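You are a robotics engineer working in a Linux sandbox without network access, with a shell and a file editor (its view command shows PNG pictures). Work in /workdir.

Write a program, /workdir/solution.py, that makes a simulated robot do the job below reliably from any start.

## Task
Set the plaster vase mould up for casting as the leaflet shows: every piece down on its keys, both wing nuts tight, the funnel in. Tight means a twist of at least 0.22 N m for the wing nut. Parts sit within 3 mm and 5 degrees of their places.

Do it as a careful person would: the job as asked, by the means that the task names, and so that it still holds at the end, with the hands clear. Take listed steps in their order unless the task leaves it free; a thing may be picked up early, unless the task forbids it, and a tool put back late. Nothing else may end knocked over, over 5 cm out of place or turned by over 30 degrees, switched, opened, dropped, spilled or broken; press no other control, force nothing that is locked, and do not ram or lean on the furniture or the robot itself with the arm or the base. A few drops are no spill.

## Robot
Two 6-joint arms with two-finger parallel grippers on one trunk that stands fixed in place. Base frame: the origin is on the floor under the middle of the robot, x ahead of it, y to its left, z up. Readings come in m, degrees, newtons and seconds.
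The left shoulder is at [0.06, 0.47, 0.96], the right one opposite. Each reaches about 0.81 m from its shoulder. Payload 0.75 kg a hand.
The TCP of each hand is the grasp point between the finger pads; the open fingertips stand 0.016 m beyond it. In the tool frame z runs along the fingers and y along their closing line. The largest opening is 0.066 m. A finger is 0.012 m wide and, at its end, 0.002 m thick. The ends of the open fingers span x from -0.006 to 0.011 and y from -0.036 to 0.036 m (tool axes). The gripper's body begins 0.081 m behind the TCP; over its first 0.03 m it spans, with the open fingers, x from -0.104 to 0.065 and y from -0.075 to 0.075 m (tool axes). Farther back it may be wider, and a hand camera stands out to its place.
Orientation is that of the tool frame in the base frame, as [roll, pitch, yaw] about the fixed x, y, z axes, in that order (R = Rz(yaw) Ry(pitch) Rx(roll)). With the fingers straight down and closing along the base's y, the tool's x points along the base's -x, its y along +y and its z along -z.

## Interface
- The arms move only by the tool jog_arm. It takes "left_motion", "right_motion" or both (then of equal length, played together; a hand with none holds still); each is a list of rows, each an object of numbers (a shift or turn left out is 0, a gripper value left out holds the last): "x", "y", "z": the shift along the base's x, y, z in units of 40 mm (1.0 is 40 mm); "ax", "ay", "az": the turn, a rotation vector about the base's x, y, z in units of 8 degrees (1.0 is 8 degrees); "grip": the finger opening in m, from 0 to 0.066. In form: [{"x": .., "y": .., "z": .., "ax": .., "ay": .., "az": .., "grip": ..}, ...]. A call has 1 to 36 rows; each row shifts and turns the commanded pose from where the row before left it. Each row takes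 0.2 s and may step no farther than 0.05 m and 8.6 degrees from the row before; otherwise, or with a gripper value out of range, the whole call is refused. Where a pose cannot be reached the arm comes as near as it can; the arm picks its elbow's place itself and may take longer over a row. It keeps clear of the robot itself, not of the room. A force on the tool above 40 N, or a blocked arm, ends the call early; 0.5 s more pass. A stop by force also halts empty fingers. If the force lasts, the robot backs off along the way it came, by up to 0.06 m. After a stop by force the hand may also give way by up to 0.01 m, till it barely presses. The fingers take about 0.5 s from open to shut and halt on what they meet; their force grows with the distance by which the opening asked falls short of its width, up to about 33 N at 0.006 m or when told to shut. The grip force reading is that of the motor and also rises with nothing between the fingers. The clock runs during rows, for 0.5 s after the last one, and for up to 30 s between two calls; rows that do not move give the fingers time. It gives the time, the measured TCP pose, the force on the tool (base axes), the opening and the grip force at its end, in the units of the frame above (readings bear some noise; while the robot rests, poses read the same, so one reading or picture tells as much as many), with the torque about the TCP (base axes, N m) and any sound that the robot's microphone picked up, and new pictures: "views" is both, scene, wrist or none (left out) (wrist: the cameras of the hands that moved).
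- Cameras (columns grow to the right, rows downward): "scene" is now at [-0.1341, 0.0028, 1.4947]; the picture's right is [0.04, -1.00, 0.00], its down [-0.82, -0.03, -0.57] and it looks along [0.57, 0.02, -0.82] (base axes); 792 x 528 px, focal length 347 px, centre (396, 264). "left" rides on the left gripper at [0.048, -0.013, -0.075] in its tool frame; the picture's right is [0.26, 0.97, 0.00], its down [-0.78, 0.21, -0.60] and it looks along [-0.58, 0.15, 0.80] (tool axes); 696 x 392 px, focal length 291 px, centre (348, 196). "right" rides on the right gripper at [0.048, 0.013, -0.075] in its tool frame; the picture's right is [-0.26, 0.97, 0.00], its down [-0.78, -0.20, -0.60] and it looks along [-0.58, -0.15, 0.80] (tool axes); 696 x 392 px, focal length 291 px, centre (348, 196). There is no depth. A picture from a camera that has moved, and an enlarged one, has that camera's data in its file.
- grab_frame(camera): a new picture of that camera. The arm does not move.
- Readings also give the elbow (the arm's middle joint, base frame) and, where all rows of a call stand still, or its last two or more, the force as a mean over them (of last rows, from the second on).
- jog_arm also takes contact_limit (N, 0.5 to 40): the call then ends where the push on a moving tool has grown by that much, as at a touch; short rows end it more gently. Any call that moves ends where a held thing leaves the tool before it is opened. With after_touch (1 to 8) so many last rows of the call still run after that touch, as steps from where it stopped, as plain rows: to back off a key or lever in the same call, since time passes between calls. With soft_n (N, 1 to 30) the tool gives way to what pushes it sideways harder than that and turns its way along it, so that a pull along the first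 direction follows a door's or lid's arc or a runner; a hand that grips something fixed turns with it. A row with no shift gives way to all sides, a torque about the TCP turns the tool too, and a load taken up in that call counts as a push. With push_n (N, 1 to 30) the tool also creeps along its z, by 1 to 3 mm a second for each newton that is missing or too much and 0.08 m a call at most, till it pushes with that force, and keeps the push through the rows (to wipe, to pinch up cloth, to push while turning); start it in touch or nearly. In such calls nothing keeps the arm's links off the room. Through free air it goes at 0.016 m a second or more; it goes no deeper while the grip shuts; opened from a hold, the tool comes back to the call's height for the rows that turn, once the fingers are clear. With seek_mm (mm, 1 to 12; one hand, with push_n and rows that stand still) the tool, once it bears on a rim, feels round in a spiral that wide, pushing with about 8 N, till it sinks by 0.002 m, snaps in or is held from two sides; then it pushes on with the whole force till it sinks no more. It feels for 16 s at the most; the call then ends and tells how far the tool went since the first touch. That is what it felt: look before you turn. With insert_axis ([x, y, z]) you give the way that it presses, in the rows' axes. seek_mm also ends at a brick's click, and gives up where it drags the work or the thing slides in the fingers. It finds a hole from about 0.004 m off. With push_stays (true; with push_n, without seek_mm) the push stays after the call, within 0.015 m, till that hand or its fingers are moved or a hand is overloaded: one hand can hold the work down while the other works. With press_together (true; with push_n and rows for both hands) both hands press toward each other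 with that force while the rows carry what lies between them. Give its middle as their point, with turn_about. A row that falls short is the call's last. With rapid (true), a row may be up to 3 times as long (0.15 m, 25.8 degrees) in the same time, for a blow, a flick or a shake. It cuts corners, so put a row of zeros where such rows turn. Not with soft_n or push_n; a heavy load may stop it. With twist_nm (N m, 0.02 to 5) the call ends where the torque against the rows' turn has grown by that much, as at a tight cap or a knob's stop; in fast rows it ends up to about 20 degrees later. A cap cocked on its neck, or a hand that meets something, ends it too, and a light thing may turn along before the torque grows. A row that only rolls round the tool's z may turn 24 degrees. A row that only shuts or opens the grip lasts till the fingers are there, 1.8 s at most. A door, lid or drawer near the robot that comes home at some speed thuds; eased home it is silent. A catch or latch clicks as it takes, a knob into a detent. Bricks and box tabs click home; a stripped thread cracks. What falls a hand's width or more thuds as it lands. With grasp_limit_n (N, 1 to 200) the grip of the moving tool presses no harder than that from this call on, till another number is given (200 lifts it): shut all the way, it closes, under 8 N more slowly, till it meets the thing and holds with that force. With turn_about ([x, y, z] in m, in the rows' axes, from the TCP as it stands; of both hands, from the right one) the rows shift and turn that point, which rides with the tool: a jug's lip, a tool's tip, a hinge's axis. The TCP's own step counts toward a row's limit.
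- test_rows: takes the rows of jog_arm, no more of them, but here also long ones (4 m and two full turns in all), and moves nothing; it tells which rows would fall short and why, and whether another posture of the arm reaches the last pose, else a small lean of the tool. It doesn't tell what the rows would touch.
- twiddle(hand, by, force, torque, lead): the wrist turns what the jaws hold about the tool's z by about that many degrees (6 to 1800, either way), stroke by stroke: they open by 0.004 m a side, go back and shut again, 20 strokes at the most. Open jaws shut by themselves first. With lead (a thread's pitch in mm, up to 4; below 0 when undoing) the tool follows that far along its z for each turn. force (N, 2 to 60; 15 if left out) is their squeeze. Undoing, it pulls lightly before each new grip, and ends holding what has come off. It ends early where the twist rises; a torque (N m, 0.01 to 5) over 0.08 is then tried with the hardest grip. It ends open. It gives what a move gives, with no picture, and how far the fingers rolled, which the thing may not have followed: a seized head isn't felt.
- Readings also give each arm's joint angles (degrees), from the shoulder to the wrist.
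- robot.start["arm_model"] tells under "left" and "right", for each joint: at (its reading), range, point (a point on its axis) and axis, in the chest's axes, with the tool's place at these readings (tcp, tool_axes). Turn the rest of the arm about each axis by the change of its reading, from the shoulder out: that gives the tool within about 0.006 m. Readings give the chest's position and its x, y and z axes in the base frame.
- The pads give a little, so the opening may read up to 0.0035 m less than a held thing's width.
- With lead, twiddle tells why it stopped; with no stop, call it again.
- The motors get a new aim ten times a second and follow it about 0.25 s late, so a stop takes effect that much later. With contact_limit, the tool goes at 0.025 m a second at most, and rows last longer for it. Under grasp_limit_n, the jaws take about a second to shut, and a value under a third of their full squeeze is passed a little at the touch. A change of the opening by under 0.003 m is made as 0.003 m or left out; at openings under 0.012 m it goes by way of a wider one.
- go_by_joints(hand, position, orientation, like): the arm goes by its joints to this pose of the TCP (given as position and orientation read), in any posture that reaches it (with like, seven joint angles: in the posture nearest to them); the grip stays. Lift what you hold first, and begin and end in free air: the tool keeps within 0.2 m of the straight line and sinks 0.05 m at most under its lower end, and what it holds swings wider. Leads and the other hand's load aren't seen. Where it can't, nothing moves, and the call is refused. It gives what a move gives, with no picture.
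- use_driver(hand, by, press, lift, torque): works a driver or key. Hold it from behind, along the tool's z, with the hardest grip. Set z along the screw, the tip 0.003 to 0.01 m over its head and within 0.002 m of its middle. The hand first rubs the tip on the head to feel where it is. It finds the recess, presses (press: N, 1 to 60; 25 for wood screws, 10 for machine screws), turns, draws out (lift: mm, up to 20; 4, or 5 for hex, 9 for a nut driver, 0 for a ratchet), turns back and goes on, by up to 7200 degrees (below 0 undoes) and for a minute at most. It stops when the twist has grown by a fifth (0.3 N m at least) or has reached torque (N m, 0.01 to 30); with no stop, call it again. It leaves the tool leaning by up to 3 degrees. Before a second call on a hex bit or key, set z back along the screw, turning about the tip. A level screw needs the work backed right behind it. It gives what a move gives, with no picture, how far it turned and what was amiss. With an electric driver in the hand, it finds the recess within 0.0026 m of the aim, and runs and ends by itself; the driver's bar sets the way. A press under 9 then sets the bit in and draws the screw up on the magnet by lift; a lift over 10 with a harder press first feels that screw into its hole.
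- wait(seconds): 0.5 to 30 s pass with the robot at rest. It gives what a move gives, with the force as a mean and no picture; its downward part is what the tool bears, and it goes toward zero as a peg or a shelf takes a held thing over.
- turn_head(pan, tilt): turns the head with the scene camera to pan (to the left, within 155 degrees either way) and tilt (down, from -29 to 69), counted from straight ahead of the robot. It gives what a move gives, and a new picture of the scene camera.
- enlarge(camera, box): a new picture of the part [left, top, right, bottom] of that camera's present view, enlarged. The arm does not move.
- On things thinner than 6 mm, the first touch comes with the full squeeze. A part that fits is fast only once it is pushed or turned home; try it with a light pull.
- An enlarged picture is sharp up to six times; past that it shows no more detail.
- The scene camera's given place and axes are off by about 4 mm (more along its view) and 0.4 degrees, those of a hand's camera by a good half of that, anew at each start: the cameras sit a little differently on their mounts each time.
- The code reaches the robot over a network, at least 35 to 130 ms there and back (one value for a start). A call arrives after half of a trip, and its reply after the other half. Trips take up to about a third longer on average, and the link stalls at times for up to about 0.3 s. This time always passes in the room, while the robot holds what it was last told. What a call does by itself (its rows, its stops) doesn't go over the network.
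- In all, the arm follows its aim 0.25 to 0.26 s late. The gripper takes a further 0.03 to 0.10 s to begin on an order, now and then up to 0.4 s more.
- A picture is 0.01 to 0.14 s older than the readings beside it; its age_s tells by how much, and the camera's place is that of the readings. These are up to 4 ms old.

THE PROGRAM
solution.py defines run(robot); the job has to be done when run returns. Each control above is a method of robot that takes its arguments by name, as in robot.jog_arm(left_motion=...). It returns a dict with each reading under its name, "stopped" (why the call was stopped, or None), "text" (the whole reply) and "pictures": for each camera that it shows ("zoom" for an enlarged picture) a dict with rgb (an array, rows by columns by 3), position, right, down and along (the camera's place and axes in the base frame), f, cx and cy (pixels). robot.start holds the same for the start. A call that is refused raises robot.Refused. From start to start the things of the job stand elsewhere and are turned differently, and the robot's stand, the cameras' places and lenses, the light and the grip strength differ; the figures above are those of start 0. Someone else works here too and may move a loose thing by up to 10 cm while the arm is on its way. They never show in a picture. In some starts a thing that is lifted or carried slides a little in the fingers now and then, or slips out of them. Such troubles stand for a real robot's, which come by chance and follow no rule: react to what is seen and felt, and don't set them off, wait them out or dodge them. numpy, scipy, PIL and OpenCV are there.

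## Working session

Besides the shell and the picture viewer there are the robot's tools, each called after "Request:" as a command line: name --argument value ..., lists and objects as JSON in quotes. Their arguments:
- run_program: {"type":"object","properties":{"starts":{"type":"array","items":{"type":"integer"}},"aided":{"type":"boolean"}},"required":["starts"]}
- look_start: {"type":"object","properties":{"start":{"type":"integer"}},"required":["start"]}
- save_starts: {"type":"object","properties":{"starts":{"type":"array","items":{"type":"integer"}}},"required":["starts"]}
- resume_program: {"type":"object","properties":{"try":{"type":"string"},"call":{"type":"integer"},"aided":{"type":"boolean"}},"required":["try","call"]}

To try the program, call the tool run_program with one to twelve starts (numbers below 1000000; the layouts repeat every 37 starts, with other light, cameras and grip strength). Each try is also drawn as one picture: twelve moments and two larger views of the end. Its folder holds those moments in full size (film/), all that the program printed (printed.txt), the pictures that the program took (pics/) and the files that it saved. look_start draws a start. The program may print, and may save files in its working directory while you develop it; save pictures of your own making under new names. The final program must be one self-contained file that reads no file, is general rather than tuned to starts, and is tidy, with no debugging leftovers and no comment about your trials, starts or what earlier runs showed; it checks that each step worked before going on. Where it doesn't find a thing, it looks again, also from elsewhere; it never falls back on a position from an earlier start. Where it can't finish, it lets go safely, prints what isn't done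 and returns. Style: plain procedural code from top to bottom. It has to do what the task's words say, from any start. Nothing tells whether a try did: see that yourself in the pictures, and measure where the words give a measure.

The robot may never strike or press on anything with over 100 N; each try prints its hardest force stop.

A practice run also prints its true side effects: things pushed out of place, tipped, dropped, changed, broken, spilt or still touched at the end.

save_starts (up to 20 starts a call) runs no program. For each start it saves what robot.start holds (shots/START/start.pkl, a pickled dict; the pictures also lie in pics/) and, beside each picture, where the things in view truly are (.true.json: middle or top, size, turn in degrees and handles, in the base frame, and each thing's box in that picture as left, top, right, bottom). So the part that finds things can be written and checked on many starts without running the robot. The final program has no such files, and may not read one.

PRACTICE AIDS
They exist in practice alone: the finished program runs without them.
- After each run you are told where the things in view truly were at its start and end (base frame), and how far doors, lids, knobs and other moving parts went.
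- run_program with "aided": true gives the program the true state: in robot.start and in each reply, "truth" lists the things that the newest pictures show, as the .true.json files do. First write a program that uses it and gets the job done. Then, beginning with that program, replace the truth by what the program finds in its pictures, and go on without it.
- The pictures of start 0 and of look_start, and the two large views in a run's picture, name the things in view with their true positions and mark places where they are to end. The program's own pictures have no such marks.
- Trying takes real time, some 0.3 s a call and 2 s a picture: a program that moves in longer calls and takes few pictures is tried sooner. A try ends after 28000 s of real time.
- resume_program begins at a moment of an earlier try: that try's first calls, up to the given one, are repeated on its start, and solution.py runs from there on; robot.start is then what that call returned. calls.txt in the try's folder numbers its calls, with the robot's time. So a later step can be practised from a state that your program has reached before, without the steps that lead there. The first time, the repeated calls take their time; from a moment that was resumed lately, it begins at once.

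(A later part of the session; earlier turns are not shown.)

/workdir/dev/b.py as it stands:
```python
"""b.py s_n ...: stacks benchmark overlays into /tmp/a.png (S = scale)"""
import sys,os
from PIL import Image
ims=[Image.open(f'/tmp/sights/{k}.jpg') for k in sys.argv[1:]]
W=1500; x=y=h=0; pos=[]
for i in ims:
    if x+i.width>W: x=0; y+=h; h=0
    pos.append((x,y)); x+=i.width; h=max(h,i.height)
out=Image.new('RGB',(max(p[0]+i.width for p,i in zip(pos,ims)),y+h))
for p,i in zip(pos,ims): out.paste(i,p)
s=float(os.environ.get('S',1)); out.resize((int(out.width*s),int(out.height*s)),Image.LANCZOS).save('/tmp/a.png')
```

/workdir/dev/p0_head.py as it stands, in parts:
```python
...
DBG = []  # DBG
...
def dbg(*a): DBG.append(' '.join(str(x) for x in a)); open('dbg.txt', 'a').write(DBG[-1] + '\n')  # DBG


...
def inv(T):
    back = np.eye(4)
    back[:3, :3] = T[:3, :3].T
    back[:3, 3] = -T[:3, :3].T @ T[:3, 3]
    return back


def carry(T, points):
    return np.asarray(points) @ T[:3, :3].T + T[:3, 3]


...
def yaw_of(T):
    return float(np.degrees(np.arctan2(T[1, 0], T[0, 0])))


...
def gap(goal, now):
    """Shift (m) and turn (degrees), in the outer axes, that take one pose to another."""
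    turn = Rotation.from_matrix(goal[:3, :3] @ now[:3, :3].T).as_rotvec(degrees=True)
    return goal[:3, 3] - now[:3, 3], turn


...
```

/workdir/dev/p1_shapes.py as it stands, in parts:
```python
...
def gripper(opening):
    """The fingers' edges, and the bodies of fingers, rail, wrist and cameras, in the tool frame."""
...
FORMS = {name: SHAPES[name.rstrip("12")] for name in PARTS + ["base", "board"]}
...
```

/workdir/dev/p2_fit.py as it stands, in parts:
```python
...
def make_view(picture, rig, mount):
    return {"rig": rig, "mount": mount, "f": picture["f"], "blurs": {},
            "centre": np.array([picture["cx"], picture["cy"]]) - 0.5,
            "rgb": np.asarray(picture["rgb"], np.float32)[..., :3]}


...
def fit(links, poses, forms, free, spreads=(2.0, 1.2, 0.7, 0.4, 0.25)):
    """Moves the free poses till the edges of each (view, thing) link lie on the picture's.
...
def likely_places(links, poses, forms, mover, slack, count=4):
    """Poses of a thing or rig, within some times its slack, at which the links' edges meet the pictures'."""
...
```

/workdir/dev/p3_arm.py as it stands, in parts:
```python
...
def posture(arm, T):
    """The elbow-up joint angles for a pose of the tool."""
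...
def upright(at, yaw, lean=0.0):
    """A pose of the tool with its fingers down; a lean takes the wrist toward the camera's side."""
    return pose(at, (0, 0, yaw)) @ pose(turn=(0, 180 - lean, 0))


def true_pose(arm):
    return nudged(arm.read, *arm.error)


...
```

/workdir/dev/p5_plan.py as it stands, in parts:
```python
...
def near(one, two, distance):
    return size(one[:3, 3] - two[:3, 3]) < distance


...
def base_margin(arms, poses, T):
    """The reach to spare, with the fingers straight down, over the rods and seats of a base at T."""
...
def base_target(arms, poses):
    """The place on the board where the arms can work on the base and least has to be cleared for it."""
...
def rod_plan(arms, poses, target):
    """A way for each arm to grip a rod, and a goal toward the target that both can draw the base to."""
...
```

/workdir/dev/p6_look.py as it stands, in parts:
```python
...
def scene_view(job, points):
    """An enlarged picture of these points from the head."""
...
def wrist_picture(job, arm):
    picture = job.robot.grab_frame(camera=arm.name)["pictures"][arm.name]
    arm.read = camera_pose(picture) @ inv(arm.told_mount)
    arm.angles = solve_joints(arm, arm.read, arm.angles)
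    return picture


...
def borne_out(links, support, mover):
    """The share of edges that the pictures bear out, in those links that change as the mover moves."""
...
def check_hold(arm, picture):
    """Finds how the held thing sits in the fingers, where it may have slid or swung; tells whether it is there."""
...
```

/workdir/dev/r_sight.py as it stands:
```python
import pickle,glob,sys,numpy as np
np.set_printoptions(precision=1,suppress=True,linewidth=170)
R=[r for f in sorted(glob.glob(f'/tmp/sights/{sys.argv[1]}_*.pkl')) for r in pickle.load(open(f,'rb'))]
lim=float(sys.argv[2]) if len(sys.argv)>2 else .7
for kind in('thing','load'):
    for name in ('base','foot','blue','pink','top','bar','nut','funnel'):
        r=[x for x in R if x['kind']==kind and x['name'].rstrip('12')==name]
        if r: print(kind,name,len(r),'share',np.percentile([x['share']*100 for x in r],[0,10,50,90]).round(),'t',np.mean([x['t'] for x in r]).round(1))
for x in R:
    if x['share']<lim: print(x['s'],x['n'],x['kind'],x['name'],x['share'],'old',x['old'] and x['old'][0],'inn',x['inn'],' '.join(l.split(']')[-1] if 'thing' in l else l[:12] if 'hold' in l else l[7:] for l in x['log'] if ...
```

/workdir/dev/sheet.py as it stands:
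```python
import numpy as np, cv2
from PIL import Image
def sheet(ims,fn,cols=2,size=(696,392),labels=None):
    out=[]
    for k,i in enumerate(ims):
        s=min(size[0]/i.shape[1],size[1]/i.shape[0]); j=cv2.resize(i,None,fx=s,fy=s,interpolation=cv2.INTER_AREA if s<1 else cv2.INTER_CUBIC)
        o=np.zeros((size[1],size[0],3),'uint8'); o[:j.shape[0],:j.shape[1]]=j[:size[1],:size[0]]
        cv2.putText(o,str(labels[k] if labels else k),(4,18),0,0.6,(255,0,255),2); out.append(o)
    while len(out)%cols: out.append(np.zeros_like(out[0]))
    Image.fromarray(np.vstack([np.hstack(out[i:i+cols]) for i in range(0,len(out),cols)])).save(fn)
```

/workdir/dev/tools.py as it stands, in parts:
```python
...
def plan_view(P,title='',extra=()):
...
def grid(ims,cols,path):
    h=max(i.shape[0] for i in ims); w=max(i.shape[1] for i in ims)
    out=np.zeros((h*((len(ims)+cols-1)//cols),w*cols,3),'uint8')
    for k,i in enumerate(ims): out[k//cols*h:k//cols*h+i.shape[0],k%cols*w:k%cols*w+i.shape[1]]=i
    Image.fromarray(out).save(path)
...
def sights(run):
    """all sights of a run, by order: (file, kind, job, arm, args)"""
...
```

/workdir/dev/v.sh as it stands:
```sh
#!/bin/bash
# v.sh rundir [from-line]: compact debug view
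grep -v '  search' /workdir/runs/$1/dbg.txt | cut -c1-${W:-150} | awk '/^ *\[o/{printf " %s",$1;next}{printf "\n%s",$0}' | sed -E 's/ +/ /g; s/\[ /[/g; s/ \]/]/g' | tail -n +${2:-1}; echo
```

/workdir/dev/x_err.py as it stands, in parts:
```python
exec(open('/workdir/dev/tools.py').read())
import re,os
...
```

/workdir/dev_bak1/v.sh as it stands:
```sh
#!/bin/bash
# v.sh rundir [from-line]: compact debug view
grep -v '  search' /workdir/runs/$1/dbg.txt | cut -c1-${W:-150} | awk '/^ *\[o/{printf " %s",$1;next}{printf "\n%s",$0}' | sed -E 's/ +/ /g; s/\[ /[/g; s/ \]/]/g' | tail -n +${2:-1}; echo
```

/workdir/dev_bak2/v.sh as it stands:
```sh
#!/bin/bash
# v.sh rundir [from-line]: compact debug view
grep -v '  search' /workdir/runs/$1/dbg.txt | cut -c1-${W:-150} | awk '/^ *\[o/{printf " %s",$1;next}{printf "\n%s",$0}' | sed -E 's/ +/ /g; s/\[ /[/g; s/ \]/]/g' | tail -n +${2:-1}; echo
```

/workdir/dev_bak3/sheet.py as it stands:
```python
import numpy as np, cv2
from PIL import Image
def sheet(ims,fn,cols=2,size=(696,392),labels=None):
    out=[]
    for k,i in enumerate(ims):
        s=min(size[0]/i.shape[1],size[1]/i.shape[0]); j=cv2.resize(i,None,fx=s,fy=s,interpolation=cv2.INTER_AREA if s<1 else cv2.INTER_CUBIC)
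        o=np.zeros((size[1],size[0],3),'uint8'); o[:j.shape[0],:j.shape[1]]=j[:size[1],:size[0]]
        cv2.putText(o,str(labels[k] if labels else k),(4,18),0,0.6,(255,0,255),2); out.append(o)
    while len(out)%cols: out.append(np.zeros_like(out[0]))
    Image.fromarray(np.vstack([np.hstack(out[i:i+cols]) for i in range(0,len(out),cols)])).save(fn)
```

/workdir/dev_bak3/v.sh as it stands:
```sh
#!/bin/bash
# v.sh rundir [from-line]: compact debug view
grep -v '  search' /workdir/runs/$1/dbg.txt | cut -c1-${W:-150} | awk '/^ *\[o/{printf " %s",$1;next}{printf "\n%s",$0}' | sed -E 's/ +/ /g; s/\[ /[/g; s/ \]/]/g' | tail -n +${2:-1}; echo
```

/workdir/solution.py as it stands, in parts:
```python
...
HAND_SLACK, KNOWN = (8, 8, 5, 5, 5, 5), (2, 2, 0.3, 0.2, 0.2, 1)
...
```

View /tmp/a.png

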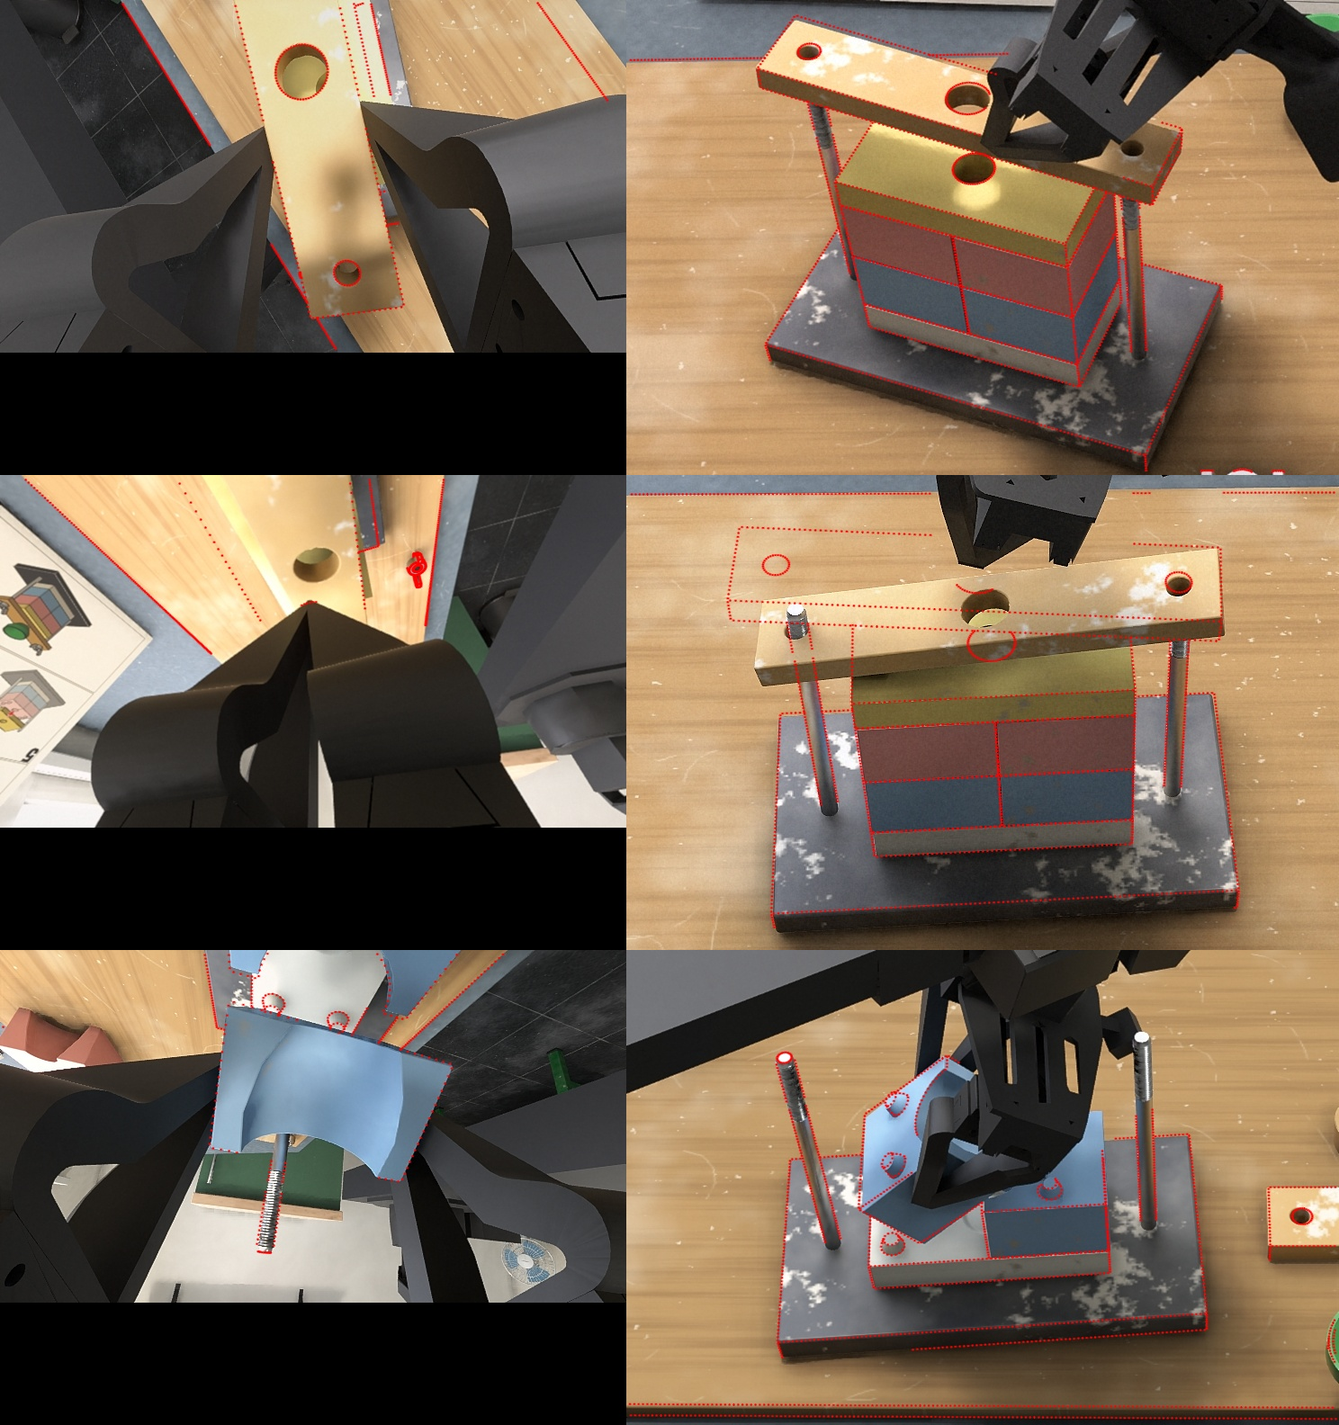

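```bash
cd /workdir/dev; cat > /tmp/t.py <<'E'
import sys; sys.argv=['x']; exec(open('/workdir/dev/t_sight.py').read())
P=lambda a,b:[(g*k).round(1) for g,k in zip(gap(a,b),(1000,1))]
for run,want in (('021_start1',(94,98)),('021_start2',(138,156)),):
  for f,kind,job,arm,args in sights(run):
    if int(f[1:4]) not in want: continue
    anchors=args[0]; pic=wrist_picture(job,arm); name=arm.held; check_hold(arm,pic); print(f,DBG[-1],'hold',P(arm.hold,upright(arm.hold[:3,3],0))[1],arm.hold[:3,3])
    fingers = [planes @ inv(arm.hold) for planes in gripper(arm.width)["solids"]]
    forms = FORMS | {name: FORMS[name] | {"solids": FORMS[name]["solids"] + fingers}}
    T0=true_pose(arm)@inv(arm.hold); poses=job.poses|{name:T0}; view=make_view(pic,name,arm.hold@arm.mount); head=scene_view(job,np.zeros((2,3)))
    sup=fit([(head,a) for a in anchors],poses,forms,{'head':(poses['head'],(1.5,1.5,1.5,.1,.1,.1))}); print(' head',P(poses['head'],job.poses['head']),np.round(sup,2)[:,0])
    for tag,links in (('H',[(head,name)]),('W',[(view,a) for a in anchors+['board']]),('HW',[(head,name)]+[(view,a) for a in anchors])):
        for T in [T0]+likely_places(links,poses,forms,name,(8,8,6,4,4,4)):
            tr=poses|{name:T}; sup=fit(links,tr,forms,{name:(T0,HAND_SLACK)},(1.8,1.1,.7,.45,.25))
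            print('  ',tag,round(borne_out(links,sup,name),2),*P(tr[name],T0))
E
python3 /tmp/t.py
```

```text
s094_546.pkl    hold 0.93 [ 1.  -0.  -0.7] [-0.1  2.9 -0.3] hold [-0.4 31.6 -0.7] [0.0306 0.0001 0.0185]
 head [array([2.2, 0.6, 1.5]), array([-0. ,  0.1,  0. ])] [0.8  0.96 0.96 0.9  0.9  1.   0.98]
   H 0.93 [-3.2  0.4  0.5] [2.2 4.9 0.3]
   H 0.93 [-3.2  0.4  0.5] [2.2 4.9 0.3]
   W 0.69 [-0.3  1.9  2.1] [-0.5  0.6  0.3]
   W 0.94 [-7.5  0.1  6.2] [ 0.5  4.5 -0.6]
   W 0.74 [ 9.8  2.  -3.2] [ 0.3  4.  -0.1]
   W 0.77 [10.4  0.5 -5.2] [ 0.2  4.5 -0.1]
   W 0.78 [11.4  4.1 -2.7] [ 0.4  4.4 -0.1]
   HW 0.64 [ 1.7  0.8 -2.9] [1.4 0.6 0.6]
   HW 0.86 [-7.1 -0.4  4.7] [ 1.   4.6 -0.6]
   HW 0.87 [-7.1 -0.4  4.7] [ 1.   4.6 -0.6]
   HW 0.87 [-7.1 -0.4  4.7] [ 1.   4.6 -0.6]
   HW 0.87 [-4.1  0.2  1.5] [1.9 4.8 0.1]
s098_563.pkl    hold 0.95 [ 0.1  0.  -0.2] [0.1 0.2 0.1] hold [-2.  33.2 -0.7] [0.0305 0.0004 0.0174]
 head [array([2.2, 0.6, 1.6]), array([-0.1,  0.1,  0. ])] [0.8  0.97 0.88 0.95 0.96 0.98 0.98]
   H 0.94 [ 0.7  1.1 -2.7] [2.2 5.  0.7]
   H 0.94 [ 0.7  1.1 -2.7] [2.2 5.  0.7]
   W 0.69 [ 6.9 -1.2  4.5] [ 0.9  1.8 -0.2]
   W 0.68 [14.2  2.7  2.5] [ 0.9  4.  -0.2]
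   W 0.66 [13.1  0.6  2.2] [ 0.5  3.8 -0. ]
   W 0.68 [14.4  3.1  2.6] [ 0.9  4.  -0.2]
   W 0.77 [15.5 -2.8 -3.4] [ 0.8  5.1 -0.2]
   HW 0.63 [ 3.9  0.7 -3.9] [ 0.4 -0.2  0.6]
   HW 0.85 [-4.5  0.1  2.7] [ 1.   4.9 -0.3]
   HW 0.83 [-4.5  0.1  2.8] [ 1.   4.9 -0.3]
   HW 0.84 [-4.5  0.1  2.8] [ 1.   4.9 -0.3]
   HW 0.83 [-4.5  0.1  2.8] [ 1.   4.9 -0.3]
s138_816.pkl    hold 0.88 [ 0. -0. -0.] [ 0. -0. -0.] hold [  2.2 -22.9  30.4] [-0.0076 -0.0032  0.063 ]
 head [array([1.4, 0.8, 0.7]), array([-0. ,  0.1, -0.1])] [0.74 0.96 0.77 0.82 0.6  0.76 0.45 0.57 0.53 0.55]
   H 0.17 [-0.3 -0.1 -0.1] [-1.  -0.2  0. ]
   H 0.0 [0. 0. 0.] [-0. -0.  0.]
   H 0.42 [11.6 19.5  3.9] [ 2.5 -0.  -0. ]
   H 0.0 [0. 0. 0.] [-0. -0.  0.]
   H 0.2 [ 1.9 -0.1  1. ] [-2.7 13.   0. ]
   W 0.55 [-0.6  0.3  1.5] [-1.  -0.1  0.1]
   W 0.74 [-4.1  0.7  4.9] [-4.8 -1.6 -2.4]
   W 0.64 [-2.9  1.5 -1.5] [-3.7 -0.8 -2.6]
   W 0.76 [-4.   1.1  4.2] [-4.8 -1.7 -2.4]
   W 0.56 [-1.7 -0.7  4.5] [-1.8 -1.4  1.1]
   HW 0.53 [-1.2 -0.2  2.6] [-2.1  0.2 -0.8]
   HW 0.48 [-0.5  1.   0.3] [ 1.5 -1.1  2.4]
   HW 0.42 [-0.4  0.3  3. ] [-0.1 -3.9  5.8]
   HW 0.49 [-0.8  0.2  1.1] [-3.6 -0.  -0.7]
   HW 0.44 [-0.3  1.4  0.3] [ 1.9 -0.8  2.2]
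s156_882.pkl    hold 0.9 [-0.3 -0.1  0.3] [ 0.  -0.3 -0. ] hold [  9.9 -42.8  29. ] [-0.0107 -0.0057  0.0582]Traceback (most recent call last):
  File "/tmp/t.py", line 10, in <module>
    sup=fit([(head,a) for a in anchors],poses,forms,{'head':(poses['head'],(1.5,1.5,1.5,.1,.1,.1))}); print(' head',P(poses['head'],job.poses['head']),np.round(sup,2)[:,0])
                                                                                                                                                       ~~~~~~~~~~~~~~~^^^^^
IndexError: too many indices for array: array is 1-dimensional, but 2 were indexed
```

```bash
cd /workdir/dev; for s in 0 1 2 3 4 5 6 7 8 9 10 11; do W=200 ./v.sh 021_start$s | awk -v s=$s '/^(SEAT|FERRY)/{op=$1" "$2" "$3} /^ grip/{g=NR} /left the tool|LOST|SOUND/{print s, op, "+"NR-g, substr($0,1,95)}' | head -12; done | sed -E 's/; the commanded.*//'; python3 - <<'E'
import pickle,glob,re,numpy as np
# sizeable in-hand shifts
for s in range(12):
    L=open(f'/workdir/runs/021_start{s}/dbg.txt').read().split('\n'); op=''; out=[]; k=0
    for l in L:
        if l.startswith(('SEAT','FERRY')): op=' '.join(l.split()[:2]); k=0
        if l.startswith('   hold'):
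            k+=1; v=[float(x) for x in re.findall(r'-?\d+\.?\d*',l)]
            if k==1 and (max(map(abs,v[1:4]))>4 or max(map(abs,v[4:7]))>7): out.append(f'{op}:{v[0]} {np.round(v[1:4]).astype(int)} {np.round(v[4:7]).astype(int)}')
    print(s,len(out),'; '.join(out[:5]))
E
```

```text
1 SEAT blue2 left +1 STOPPED 538.8 stopped in row 7 (left hand): the held thing left the tool
1 SEAT blue2 left +3 LOST blue2 [0.4805 0.2685 0.8503] 0.0 538.8 [o045]
1 SEAT pink2 left +1 STOPPED 676.6 stopped in row 6 (left hand): the held thing left the tool
1 SEAT pink2 left +3 LOST pink2 [0.4807 0.367 0.8359] 0.0 676.6 [o061]
1 SEAT bar right +54 LOST bar [0.3734 -0.1565 1.0047] 0.035 870.0
1 SEAT bar right +1 STOPPED 899.0 stopped in row 7 (right hand): the held thing left the tool
1 SEAT bar right +3 LOST bar [0.3779 -0.1528 0.7889] 0.0 899.0 [o090]
4 SEAT top right +1 STOPPED 2260.0 stopped in row 7 (right hand): the held thing left the tool
4 SEAT top right +3 LOST top [0.5926 -0.1239 0.7911] 0.0 2260.0
5 FERRY bar right +1 STOPPED 79.4 stopped in row 8 (right hand): the held thing left the tool
5 FERRY bar right +3 LOST bar [0.3069 0.0866 0.8293] 0.0 79.4
5 SEAT foot left +1 STOPPED 327.1 stopped in row 6 (left hand): the held thing left the tool
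5 SEAT foot left +3 LOST foot [0.3053 0.3712 0.7883] 0.0 327.1
5 SEAT top right +1 STOPPED 604.9 stopped in row 1 (right hand): the held thing left the tool
5 SEAT top right +3 LOST top [0.4358 -0.219 0.7916] 0.0011 604.9 [o057]
6 SEAT blue2 left +30 LOST blue2 [0.3733 0.0822 0.9421] 0.0553 649.0
9 SEAT bar right +20 STOPPED 776.4 stopped in row 6 (right hand): the held thing left the tool
9 SEAT bar right +55 LOST bar [0.396 0.0404 0.9268] 0.0 804.2
9 SEAT bar left +1 STOPPED 831.5 stopped in row 7 (left hand): the held thing left the tool
9 SEAT bar left +3 LOST bar [0.4001 0.0361 0.9151] 0.0 831.5
0 0 
1 0 
2 10 SEAT funnel:0.86 [-3  3  4] [-3  2  1]; SEAT funnel:0.92 [-5 -2  5] [ 2 -3 -1]; SEAT funnel:0.91 [-1 -1  6] [ 1 -2  0]; SEAT funnel:0.93 [-1 -2  5] [ 2 -2 -1]; SEAT funnel:0.9 [-4 -1  7] [ 1 -4  0]
3 0 
4 2 FERRY funnel:0.73 [-5  0  5] [ 1 -6  0]; SEAT bar:0.92 [-1  0  5] [ 0 -1  0]
5 1 SEAT funnel:0.88 [4 0 5] [0 0 0]
6 0 
7 0 
8 0 
9 1 SEAT pink2:0.95 [-1  0 -4] [0 0 0]
10 0 
11 1 SEAT bar:0.91 [1 0 6] [ 0 -1  0]
```

```bash
cd /workdir/dev; f(){ W=200 ./v.sh 021_start$1 | awk "/^SEAT $2/{n++} n==1" | head -$3 | grep -v -E "^ (thing|hold 0.9)" | sed -E 's/ [a-z0-9]+:[0-9.]+\/[0-9]+//g; s/; the comm.*//' | tr '\n' '|' | cut -c1-2300; echo; echo; }; f 9 bar 28; f 6 blue2 40; f 11 blue2 44
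```

```text
SEAT bar right 1.2 730.9| sight 0.96 [5.6 2.7 0.8] [0.8 0.5 -2.2]| sight 0.96 [5.4 6.2 1.1] [0.7 -0.2 -2.3]| settle 0.8 [-0.1 -0.5 -0.8] [-0. 0.6 0.2]| grip bar short 1.1 width 0.0354 22.9 [1.6 0.8 0.7]| load Hbar:0.87/337 [o080]| sight 0.86 [6.2 4.1 -2.7] [2.2 0.2 -0.1]| load Hbar:0.89/325 [o081]| sight 0.87 [7. 3.5 -4.1] [3.1 0.4 0.6]| settle 3.8 [-0.7 1.1 4.6] [-0.6 -0. -0.7]| settle 1.2 [-0.6 -0.8 -0.8] [-0.3 0.3 0.1]| settle 1.8 [0.8 0.8 1.9] [0.5 -0.3 -0.]| settle 1.6 [0.1 -0.4 2.2] [-0. -0.2 -0.1]| settle 0.6 [-0.2 -0.5 -0.2] [-0.1 0. 0.1]| load Hbar:0.88/325 [o082]| sight 0.87 [8.3 3.1 -5.7] [4. 0.5 1.4]| lower 22 over -3.5 [1.9 0.2 17.5] [0.9 0.1 0.6] [3.9, 3.5, 0.2]| load Hbar:0.92/317 [o083]| sight 0.86 [7.7 2.8 -4.9] [4.5 0.5 1.8]| lower 0 over 15.7 [2.1 0.4 8.8] [-5.4 -1. 0.9] [-2.4, -3.7, 13.3]|STOPPED 776.4 stopped in row 6 (right hand): the held thing left the tool| hold 0.81 [-0.7 1.3 -2.] [0.9 -9.6 0.6]|


SEAT blue2 left 0.7 591.9| sight 0.94 [3.8 3.1 1.1] [3.5 -1.8 -5.4]| sight 0.92 [3.7 3.7 0.2] [3.3 -2. -5.6]| settle 1.4 [0.8 -1. 1.1] [0.2 -0.1 0.2]| grip blue2 short -0.1 width 0.0555 31.7 [0.4 -0.4 -0.2]| load Hblue2:0.90/136 [o051]| sight 0.85 [4.3 1.6 -0.3] [2.7 -3.7 -4.5]| load Hblue2:0.95/135 [o052]| sight 0.89 [4.7 2.7 -1.9] [1.9 -3.4 -5.8]| settle 1.9 [0.4 -0.7 2.3] [0.8 -0.4 1.2]| settle 0.4 [0.2 -0.2 0.3] [-0. -0.1 0.1]| load Hblue2:0.83/118 [o053]| sight 0.77 [4.1 2. -0.5] [1.7 -3.1 -6.1]| settle 15.9 [-2.5 -11.4 -6.5] [32.8 2. 0.1]| settle 8.0 [-5.8 -5.3 0.5] [0.1 -0.1 -0.4]| settle 7.7 [-5.6 -5.1 0.4] [0.1 0. -0.4]| settle 4.7 [-3.8 -0.2 -4.1] [0.4 0.9 -1.]| settle 4.6 [-3. -2.1 -0.6] [-0.1 0.9 -1.]| settle 4.6 [-3. -2.2 -0.4] [-0.1 0.8 -0.9]| settle 4.4 [-2.8 -2.1 -0.5] [-0.1 0.7 -1.]| settle 4.0 [-2.7 -1.9 -0.5] [0. 0.6 -0.8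]| hold 0.86 [7.4 -0.3 -16.5] [1.4 41.8 1.7]| load Hblue2:0.53/193 [o054]| sight 0.78 [5.8 0.7 -0.] [1.4 -2. -4.6]|SETBACK 7 blue2 643.7|PUT BACK blue2 643.7|STOPPED 646.8 None ['left hand out of reach, approached as far as the arm can: row 9 (row 9: joint 5 at its end (1 is at the shoulder); short by 0.018 m and 1.0 degrees)']|PUT BACK blue2 646.8|STOPPED 647.8 None ['left hand out of reach, approached as far as the arm can: row 2 (row 2: joint 5 at its end (1 is at the shoulder); short by 0.007 m and 0.0 degrees)']|PUT BACK blue2 647.8|STOPPED 649.0 None ['left hand out of reach, approached as far as the arm can: row 3 (row 3: joint 5 at its end (1 is at the shoulder); short by 0.022 m and 2.0 degrees)']|LOST blue2 [0.3733 0.0822 0.9421] 0.0553 649.0| gone blue2 0.15 [o055] [o056]| sight 0.5 [27. 0.7 19.8] [0.5 -0.5 -0.3] [o057]| sight 0.48 [-7.2 9.9 -10.8] [-0.2 0.9 -1.3] [o058]|


SEAT blue2 left 0.0 410.5| sight 0.8 [0. 1.3 0.1] [-1. 0.4 3.1]| sight 0.91 [5.6 6.1 1.1] [-1.4 3.9 3.5]| settle 4.3 [-3.9 -3.1 -2.1] [0.6 -3.8 -0.5]| settle 0.5 [-0.2 -0.2 -0.5] [-0.1 0.3 0.1]| grip blue2 short -1.2 width 0.0551 31.5 [-1.3 -0.9 -1.5]| load Hblue2:0.96/155 [o037]| sight 0.85 [4.7 6.8 2.7] [-0.3 5.1 2.7]| load Hblue2:0.86/106 [o038]| sight 0.82 [5.4 6.3 1.8] [0. 5.1 4.4]| settle 2.5 [-1.2 -0.2 0.3] [-1.3 -0.4 -2.1]| settle 1.0 [0.2 0.5 1.4] [0. -0.1 0.]| load Hblue2:0.93/107 [o039]| sight 0.84 [5.6 6.9 1.7] [-0.2 5.2 4.5]| settle 15.4 [0.4 11.2 -10.6] [-25.9 0.1 -0.5]| settle 5.4 [0. -4.8 4.8] [-0.9 0.1 0.2]| settle 2.3 [-0.1 -2.1 2.6] [-0.3 -0.1 -0.]| settle 1.6 [0.9 -1. 1.8] [-0.1 -0.2 0.1]| settle 1.1 [0.2 -1. 1.3] [-0. -0.1 0.2]| hold 0.83 [1.8 0.1 -1.4] [-0.1 5.4 0.1]| load Hblue2:0.94/192 [o040]| sight 0.85 [9. 1.8 4.7] [-1.8 5.9 3.]| lower 0 over 7.3 [5.2 -4.6 6.1] [3.2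 -0.1 -1.4] [-0.1, 1.2, 7.0]| load Hblue2:0.93/189 [o041]| sight 0.81 [8.7 2.3 4.] [-2. 5.9 2.7]|SETBACK 1 blue2 460.5|PUT BACK blue2 460.5| load Hblue2:0.97/251 [o042]| sight 0.94 [10.8 -3.4 8.7] [-4. 4.2 2.9]| load Hblue2:0.99/250 [o043]| sight 0.91 [11.4 -3.7 8.9] [-3.9 4. 3.1]| put down short [1.3 -1.3 0.5] [o044]|CALL 270 ['blue2'] missing [] 490.9|
```

```bash
cd /workdir/dev
cat > /tmp/t.py <<'E'
exec(open('/workdir/dev/tools.py').read())
import re
for s in range(12):
    d=f'/workdir/runs/021_start{s}/'; L=open(d+'dbg.txt').read().split('\n'); call=None
    for k,l in enumerate(L):
        if l.startswith('CALL'): call=int(l.split()[1])
        if l.startswith('SLIDE'):
            nxt=next(i for i in range(k,len(L)) if L[i].startswith('CALL') or i==len(L)-1)
            if not L[nxt].startswith('CALL'): continue
            a=pickle.load(open(d+f'state_{call}.pkl','rb')); b=pickle.load(open(d+f'state_{L[nxt].split()[1]}.pkl','rb'))
            A,B=a['poses']['base'],b['poses']['base']; sl=[x for x in L[k:nxt] if 'slid' in x]
            if not sl and near(A,B,.002): continue
            print(s,A[:2,3].round(3),round(yaw_of(A)),'->',l[6:-7],'got',B[:2,3].round(3),round(yaw_of(B)),'m',round(1000*base_margin(b['arms'],b['poses'],B)),re.sub(r'array|[()\s]','',sl[0].split('], [array',1)[-1].split(')] [')[-1]) if sl else [x[:40] for x in L[k:nxt] if 'grip' in x or 'STOP' in x])
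E
python3 /tmp/t.py | cut -c1-150
```

```text
0 [0.534 0.079] 90 -> [0.4  0.11] 9 got [0.401 0.106] 90 m 11 [0.6,1.4,1.],[-6.4,1.4,-1.5]]
1 [0.523 0.088] 90 -> [0.47 0.11] 5 got [0.479 0.099] 64 m -16 [-4.5,-11.3,4.],[-26.4,21.5,2.7]]
1 [0.479 0.099] 64 -> [0.44 0.11] 6 got [0.448 0.105] 69 m 3 [-1.,-0.7,1.4],[-13.5,7.6,0.3]]
2 [0.525 0.083] 90 -> [0.4  0.04] 9 got [0.411 0.044] 94 m 4 [-2.5,-0.9,-0.7],[1.1,-0.9,0.8]]
3 [ 0.469 -0.034] 165 -> [0.39 0.02] -13 got [ 0.456 -0.014] 178 m -83 [-27.3,-15.3,-4.4],[-28.3,29.2,0.7]]
4 [0.528 0.078] 90 -> [0.46 0.1 ] 50 got [0.472 0.093] 62 m -13 [0.,-0.5,0.2],[-23.2,18.,4.]]
4 [0.473 0.093] 62 -> [0.44 0.11] 62 got [0.446 0.103] 67 m 4 [-0.,2.3,1.2],[-12.6,8.4,0.9]]
5 [0.431 0.06 ] 89 -> [0.39 0.1 ] 8 got [0.39  0.097] 92 m 9 [3.,3.1,0.2],[-3.3,2.,0.2]]
6 [0.519 0.113] 90 -> [0.39 0.1 ] 9 got [0.408 0.1  ] 95 m 0 [0.,0.1,0.9],[-2.9,0.,0.3]]
8 [0.479 0.004] 96 -> [0.39 0.04] 9 got [0.384 0.044] 98 m 16 [0.8,1.3,1.4],[-3.4,2.6,2.5]]
9 [ 0.484 -0.065] 90 -> [0.4  0.04] 9 got [0.4   0.035] 92 m 8 [1.5,3.7,0.9],[-4.9,6.2,2.2]]
10 [0.474 0.037] 90 -> [0.4  0.04]  got [0.403 0.035] 92 m 7 [-0.6,1.1,0.1],[-2.6,-0.2,-0.3]]
11 [0.53  0.092] 89 -> [0.4  0.11] 8 got [0.404 0.108] 90 m 11 [4.7,3.,4.5],[-6.4,2.5,0.6]]
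```

```bash
cd /workdir/dev; for s in 1 3 4; do grep -B3 "slid " ../runs/021_start$s/dbg.txt | grep -E "slid|STOP|grip" | sed -E 's/array//g; s/ +/ /g' | cut -c1-190; done; grep -n "jog_arm" ../runs/021_start3/calls.txt | grep left_motion | grep right_motion | cut -c1-250 | head -4; ls ../runs/021_start3/film; grep -E "SLIDE" ../runs/021_start3/dbg.txt | head -3
```

```text
 grip base short -1.9 width 0.0074 21.9 [-0.7 -0.8 -2.4]
 slid [([ 1.2, -0.1, -0.6, -0.5, 0.3, 1.7]), ([ 2.9, -0.2, 0. , 0.5, -0.7, -0.6])] [([ -4.5, -11.3, 4. ]), ([-26.4, 21.5, 2.7])]
 grip base short 0.9 width 0.0074 21.8 [ 0.5 -0.1 -0.3]
 slid [([ 0.1, -0.2, -0.1, -1.6, 0.4, 1.7]), ([ 1.4, -0.3, 0.4, -0.1, -0. , 0.4])] [([-1. , -0.7, 1.4]), ([-13.5, 7.6, 0.3])]
 grip base short -1.4 width 0.0074 30.0 [ 0.4 -0.5 -2. ]
 slid [([ 3. , 0.3, 0.4, -0.2, -0.6, 0.7]), ([ 3.4, 0.5, -1. , 0.6, 0.6, 0. ])] [([-27.3, -15.3, -4.4]), ([-28.3, 29.2, 0.7])]
 grip base short -0.2 width 0.0074 20.5 [ 0.4 -0.9 -1.3]
 slid [([ 0.2, -0. , -0. , -0.6, -0.2, 0.8]), ([ 2.6, -0.5, 0.3, -0. , -0.6, -0. ])] [([ 0. , -0.5, 0.2]), ([-23.2, 18. , 4. ])]
 grip base short 1.2 width 0.0074 20.6 [0. 0.1 0.8]
 slid [([-0. , -0.3, 0.4, -1.4, 0.2, 1.6]), ([ 1.5, -0.1, 0.1, -0.5, 0. , 0.8])] [([-0. , 2.3, 1.2]), ([-12.6, 8.4, 0.9])]
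00_0s.png
01_14s.png
02_42s.png
03_77s.png
04_106s.png
05_127s.png
06_158s.png
07_196s.png
08_232s.png
09_300s.png
10_355s.png
11_416s.png
SLIDE [0.39 0.02] -135 233.2
```

```bash
cd /workdir/dev; cat > /tmp/t.py <<'E'
exec(open('/workdir/dev/tools.py').read())
for s,k in ((3,0),(4,0),(1,0),(10,0),(0,0)):
    d=f'/workdir/runs/021_start{s}/'; L=open(d+'dbg.txt').read().split('\n'); calls=[]
    for l in L:
        if l.startswith('CALL'): call=int(l.split()[1])
        if l.startswith('SLIDE'): calls.append(call)
    a=pickle.load(open(d+f'state_{calls[k]}.pkl','rb')); P=a['poses']; arms=a['arms']; t=base_target(arms,P); ways,goal=rod_plan(arms,P,t)
    for B in (P['base'],goal):
        Ts=[B@h for _,_,h in ways]
        c=carry(inv(Ts[0])@Ts[1],gripper(0.007)['corners']); 
        print(s,[ (posture(arm,T).round().astype(int).tolist()) for (_,arm,_),T in zip(ways,Ts)],'apart',round(1000*min((p[:,:3]@c.T+p[:,3:]).max(0).min() for p in gripper(.007)['solids'])), 'elbows',[ (T[:3,3]-.2*T[:3,2]).round(2) for T in Ts])
E
python3 /tmp/t.py; grep -h " [lr] 0 n" ../runs/021_start4/moves.txt | awk '$4!="n2"' | grep -E " n(1[5-9]|[2-9][0-9])" | head -2 | cut -c1-220
```

```text
3 [[51, 38, 85, 30, 28, -47], [37, 47, 68, 24, 35, -39]] apart 37 elbows [array([0.37, 0.1 , 1.  ]), array([ 0.49, -0.15,  1.  ])]
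3 [[63, 35, 89, -25, 24, 38], [40, 58, 46, 32, 57, -64]] apart 37 elbows [array([0.28, 0.05, 1.  ]), array([ 0.5, -0.1,  1. ])]
4 [[39, 34, 92, -32, 25, 50], [39, 55, 51, 27, 48, -49]] apart 66 elbows [array([0.42, 0.18, 1.  ]), array([ 0.5 , -0.11,  1.  ])]
4 [[30, 31, 97, 38, 24, -57], [60, 43, 74, -27, 33, 44]] apart 66 elbows [array([0.44, 0.25, 1.  ]), array([ 0.32, -0.02,  1.  ])]
1 [[38, 32, 95, -34, 23, 52], [41, 57, 48, 26, 49, -47]] apart 66 elbows [array([0.41, 0.19, 1.  ]), array([ 0.5, -0.1,  1. ])]
1 [[28, 32, 96, 38, 25, -58], [59, 46, 69, -24, 35, 40]] apart 66 elbows [array([0.45, 0.26, 1.  ]), array([ 0.33, -0.01,  1.  ])]
10 [[44, 30, 99, -26, 18, 36], [46, 38, 85, -2, 22, 2]] apart 57 elbows [array([0.37, 0.17, 1.  ]), array([ 0.39, -0.12,  1.  ])]
10 [[51, 23, 113, -47, 16, 63], [54, 31, 98, -17, 17, 23]] apart 57 elbows [array([0.3 , 0.17, 1.  ]), array([ 0.32, -0.12,  1.  ])]
0 [[27, 36, 89, 38, 31, -61], [45, 52, 58, 0, 36, 0]] apart 69 elbows [array([0.48, 0.25, 1.  ]), array([ 0.45, -0.08,  1.  ])]
0 [[33, 17, 123, 63, 17, -84], [59, 40, 81, -18, 26, 28]] apart 69 elbows [array([0.34, 0.29, 1.  ]), array([ 0.32, -0.05,  1.  ])]
1464.6 l 0 n23 want [  -8.73   -2.61    4.92   69.57   -0.84 -105.47] miss [ 0.15 -0.04 -0.01 -0.6  -0.21  0.8 ] bias [-0.13 -0.84 -0.73  0.28 -0.02 -0.33] d 1.3 mm [-0.   0.5 -0.2]
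1464.6 r 0 n23 want [ 20.47 -12.63  24.91 -53.6  -16.22  92.88] miss [ 2.63 -0.48  0.33 -0.02 -0.58 -0.04] bias [-0.08 -1.11 -0.86  0.18  0.09  0.04] d 25.2 mm [ 23.2 -18.   -4. ]
```

```bash
cd /workdir/dev; tail -3 ../runs/021_start3/calls.txt | cut -c1-200; cat > /tmp/t.py <<'E'
exec(open('/workdir/dev/tools.py').read())
ims=[]
for s,k in ((3,0),(4,0),(1,0)):
    d=f'/workdir/runs/021_start{s}/'; L=open(d+'dbg.txt').read().split('\n'); calls=[]; allc=[]
    for l in L:
        if l.startswith('CALL'): call=int(l.split()[1]); allc.append(call)
        if l.startswith('SLIDE'): calls.append(call)
    a=pickle.load(open(d+f'state_{calls[k]}.pkl','rb')); P=a['poses']; arms=a['arms']; t=base_target(arms,P); ways,goal=rod_plan(arms,P,t)
    b=pickle.load(open(d+f'state_{allc[allc.index(calls[k])+1]}.pkl','rb'))
    ims.append(plan_view(P,str(s),[('base*',goal)])); ims.append(plan_view(b['poses'],'after'))
grid(ims,2,'/tmp/a.png')
E
python3 /tmp/t.py
```

```text
242 416.1 s enlarge
243 416.2 s enlarge
244 416.3 s enlarge
```

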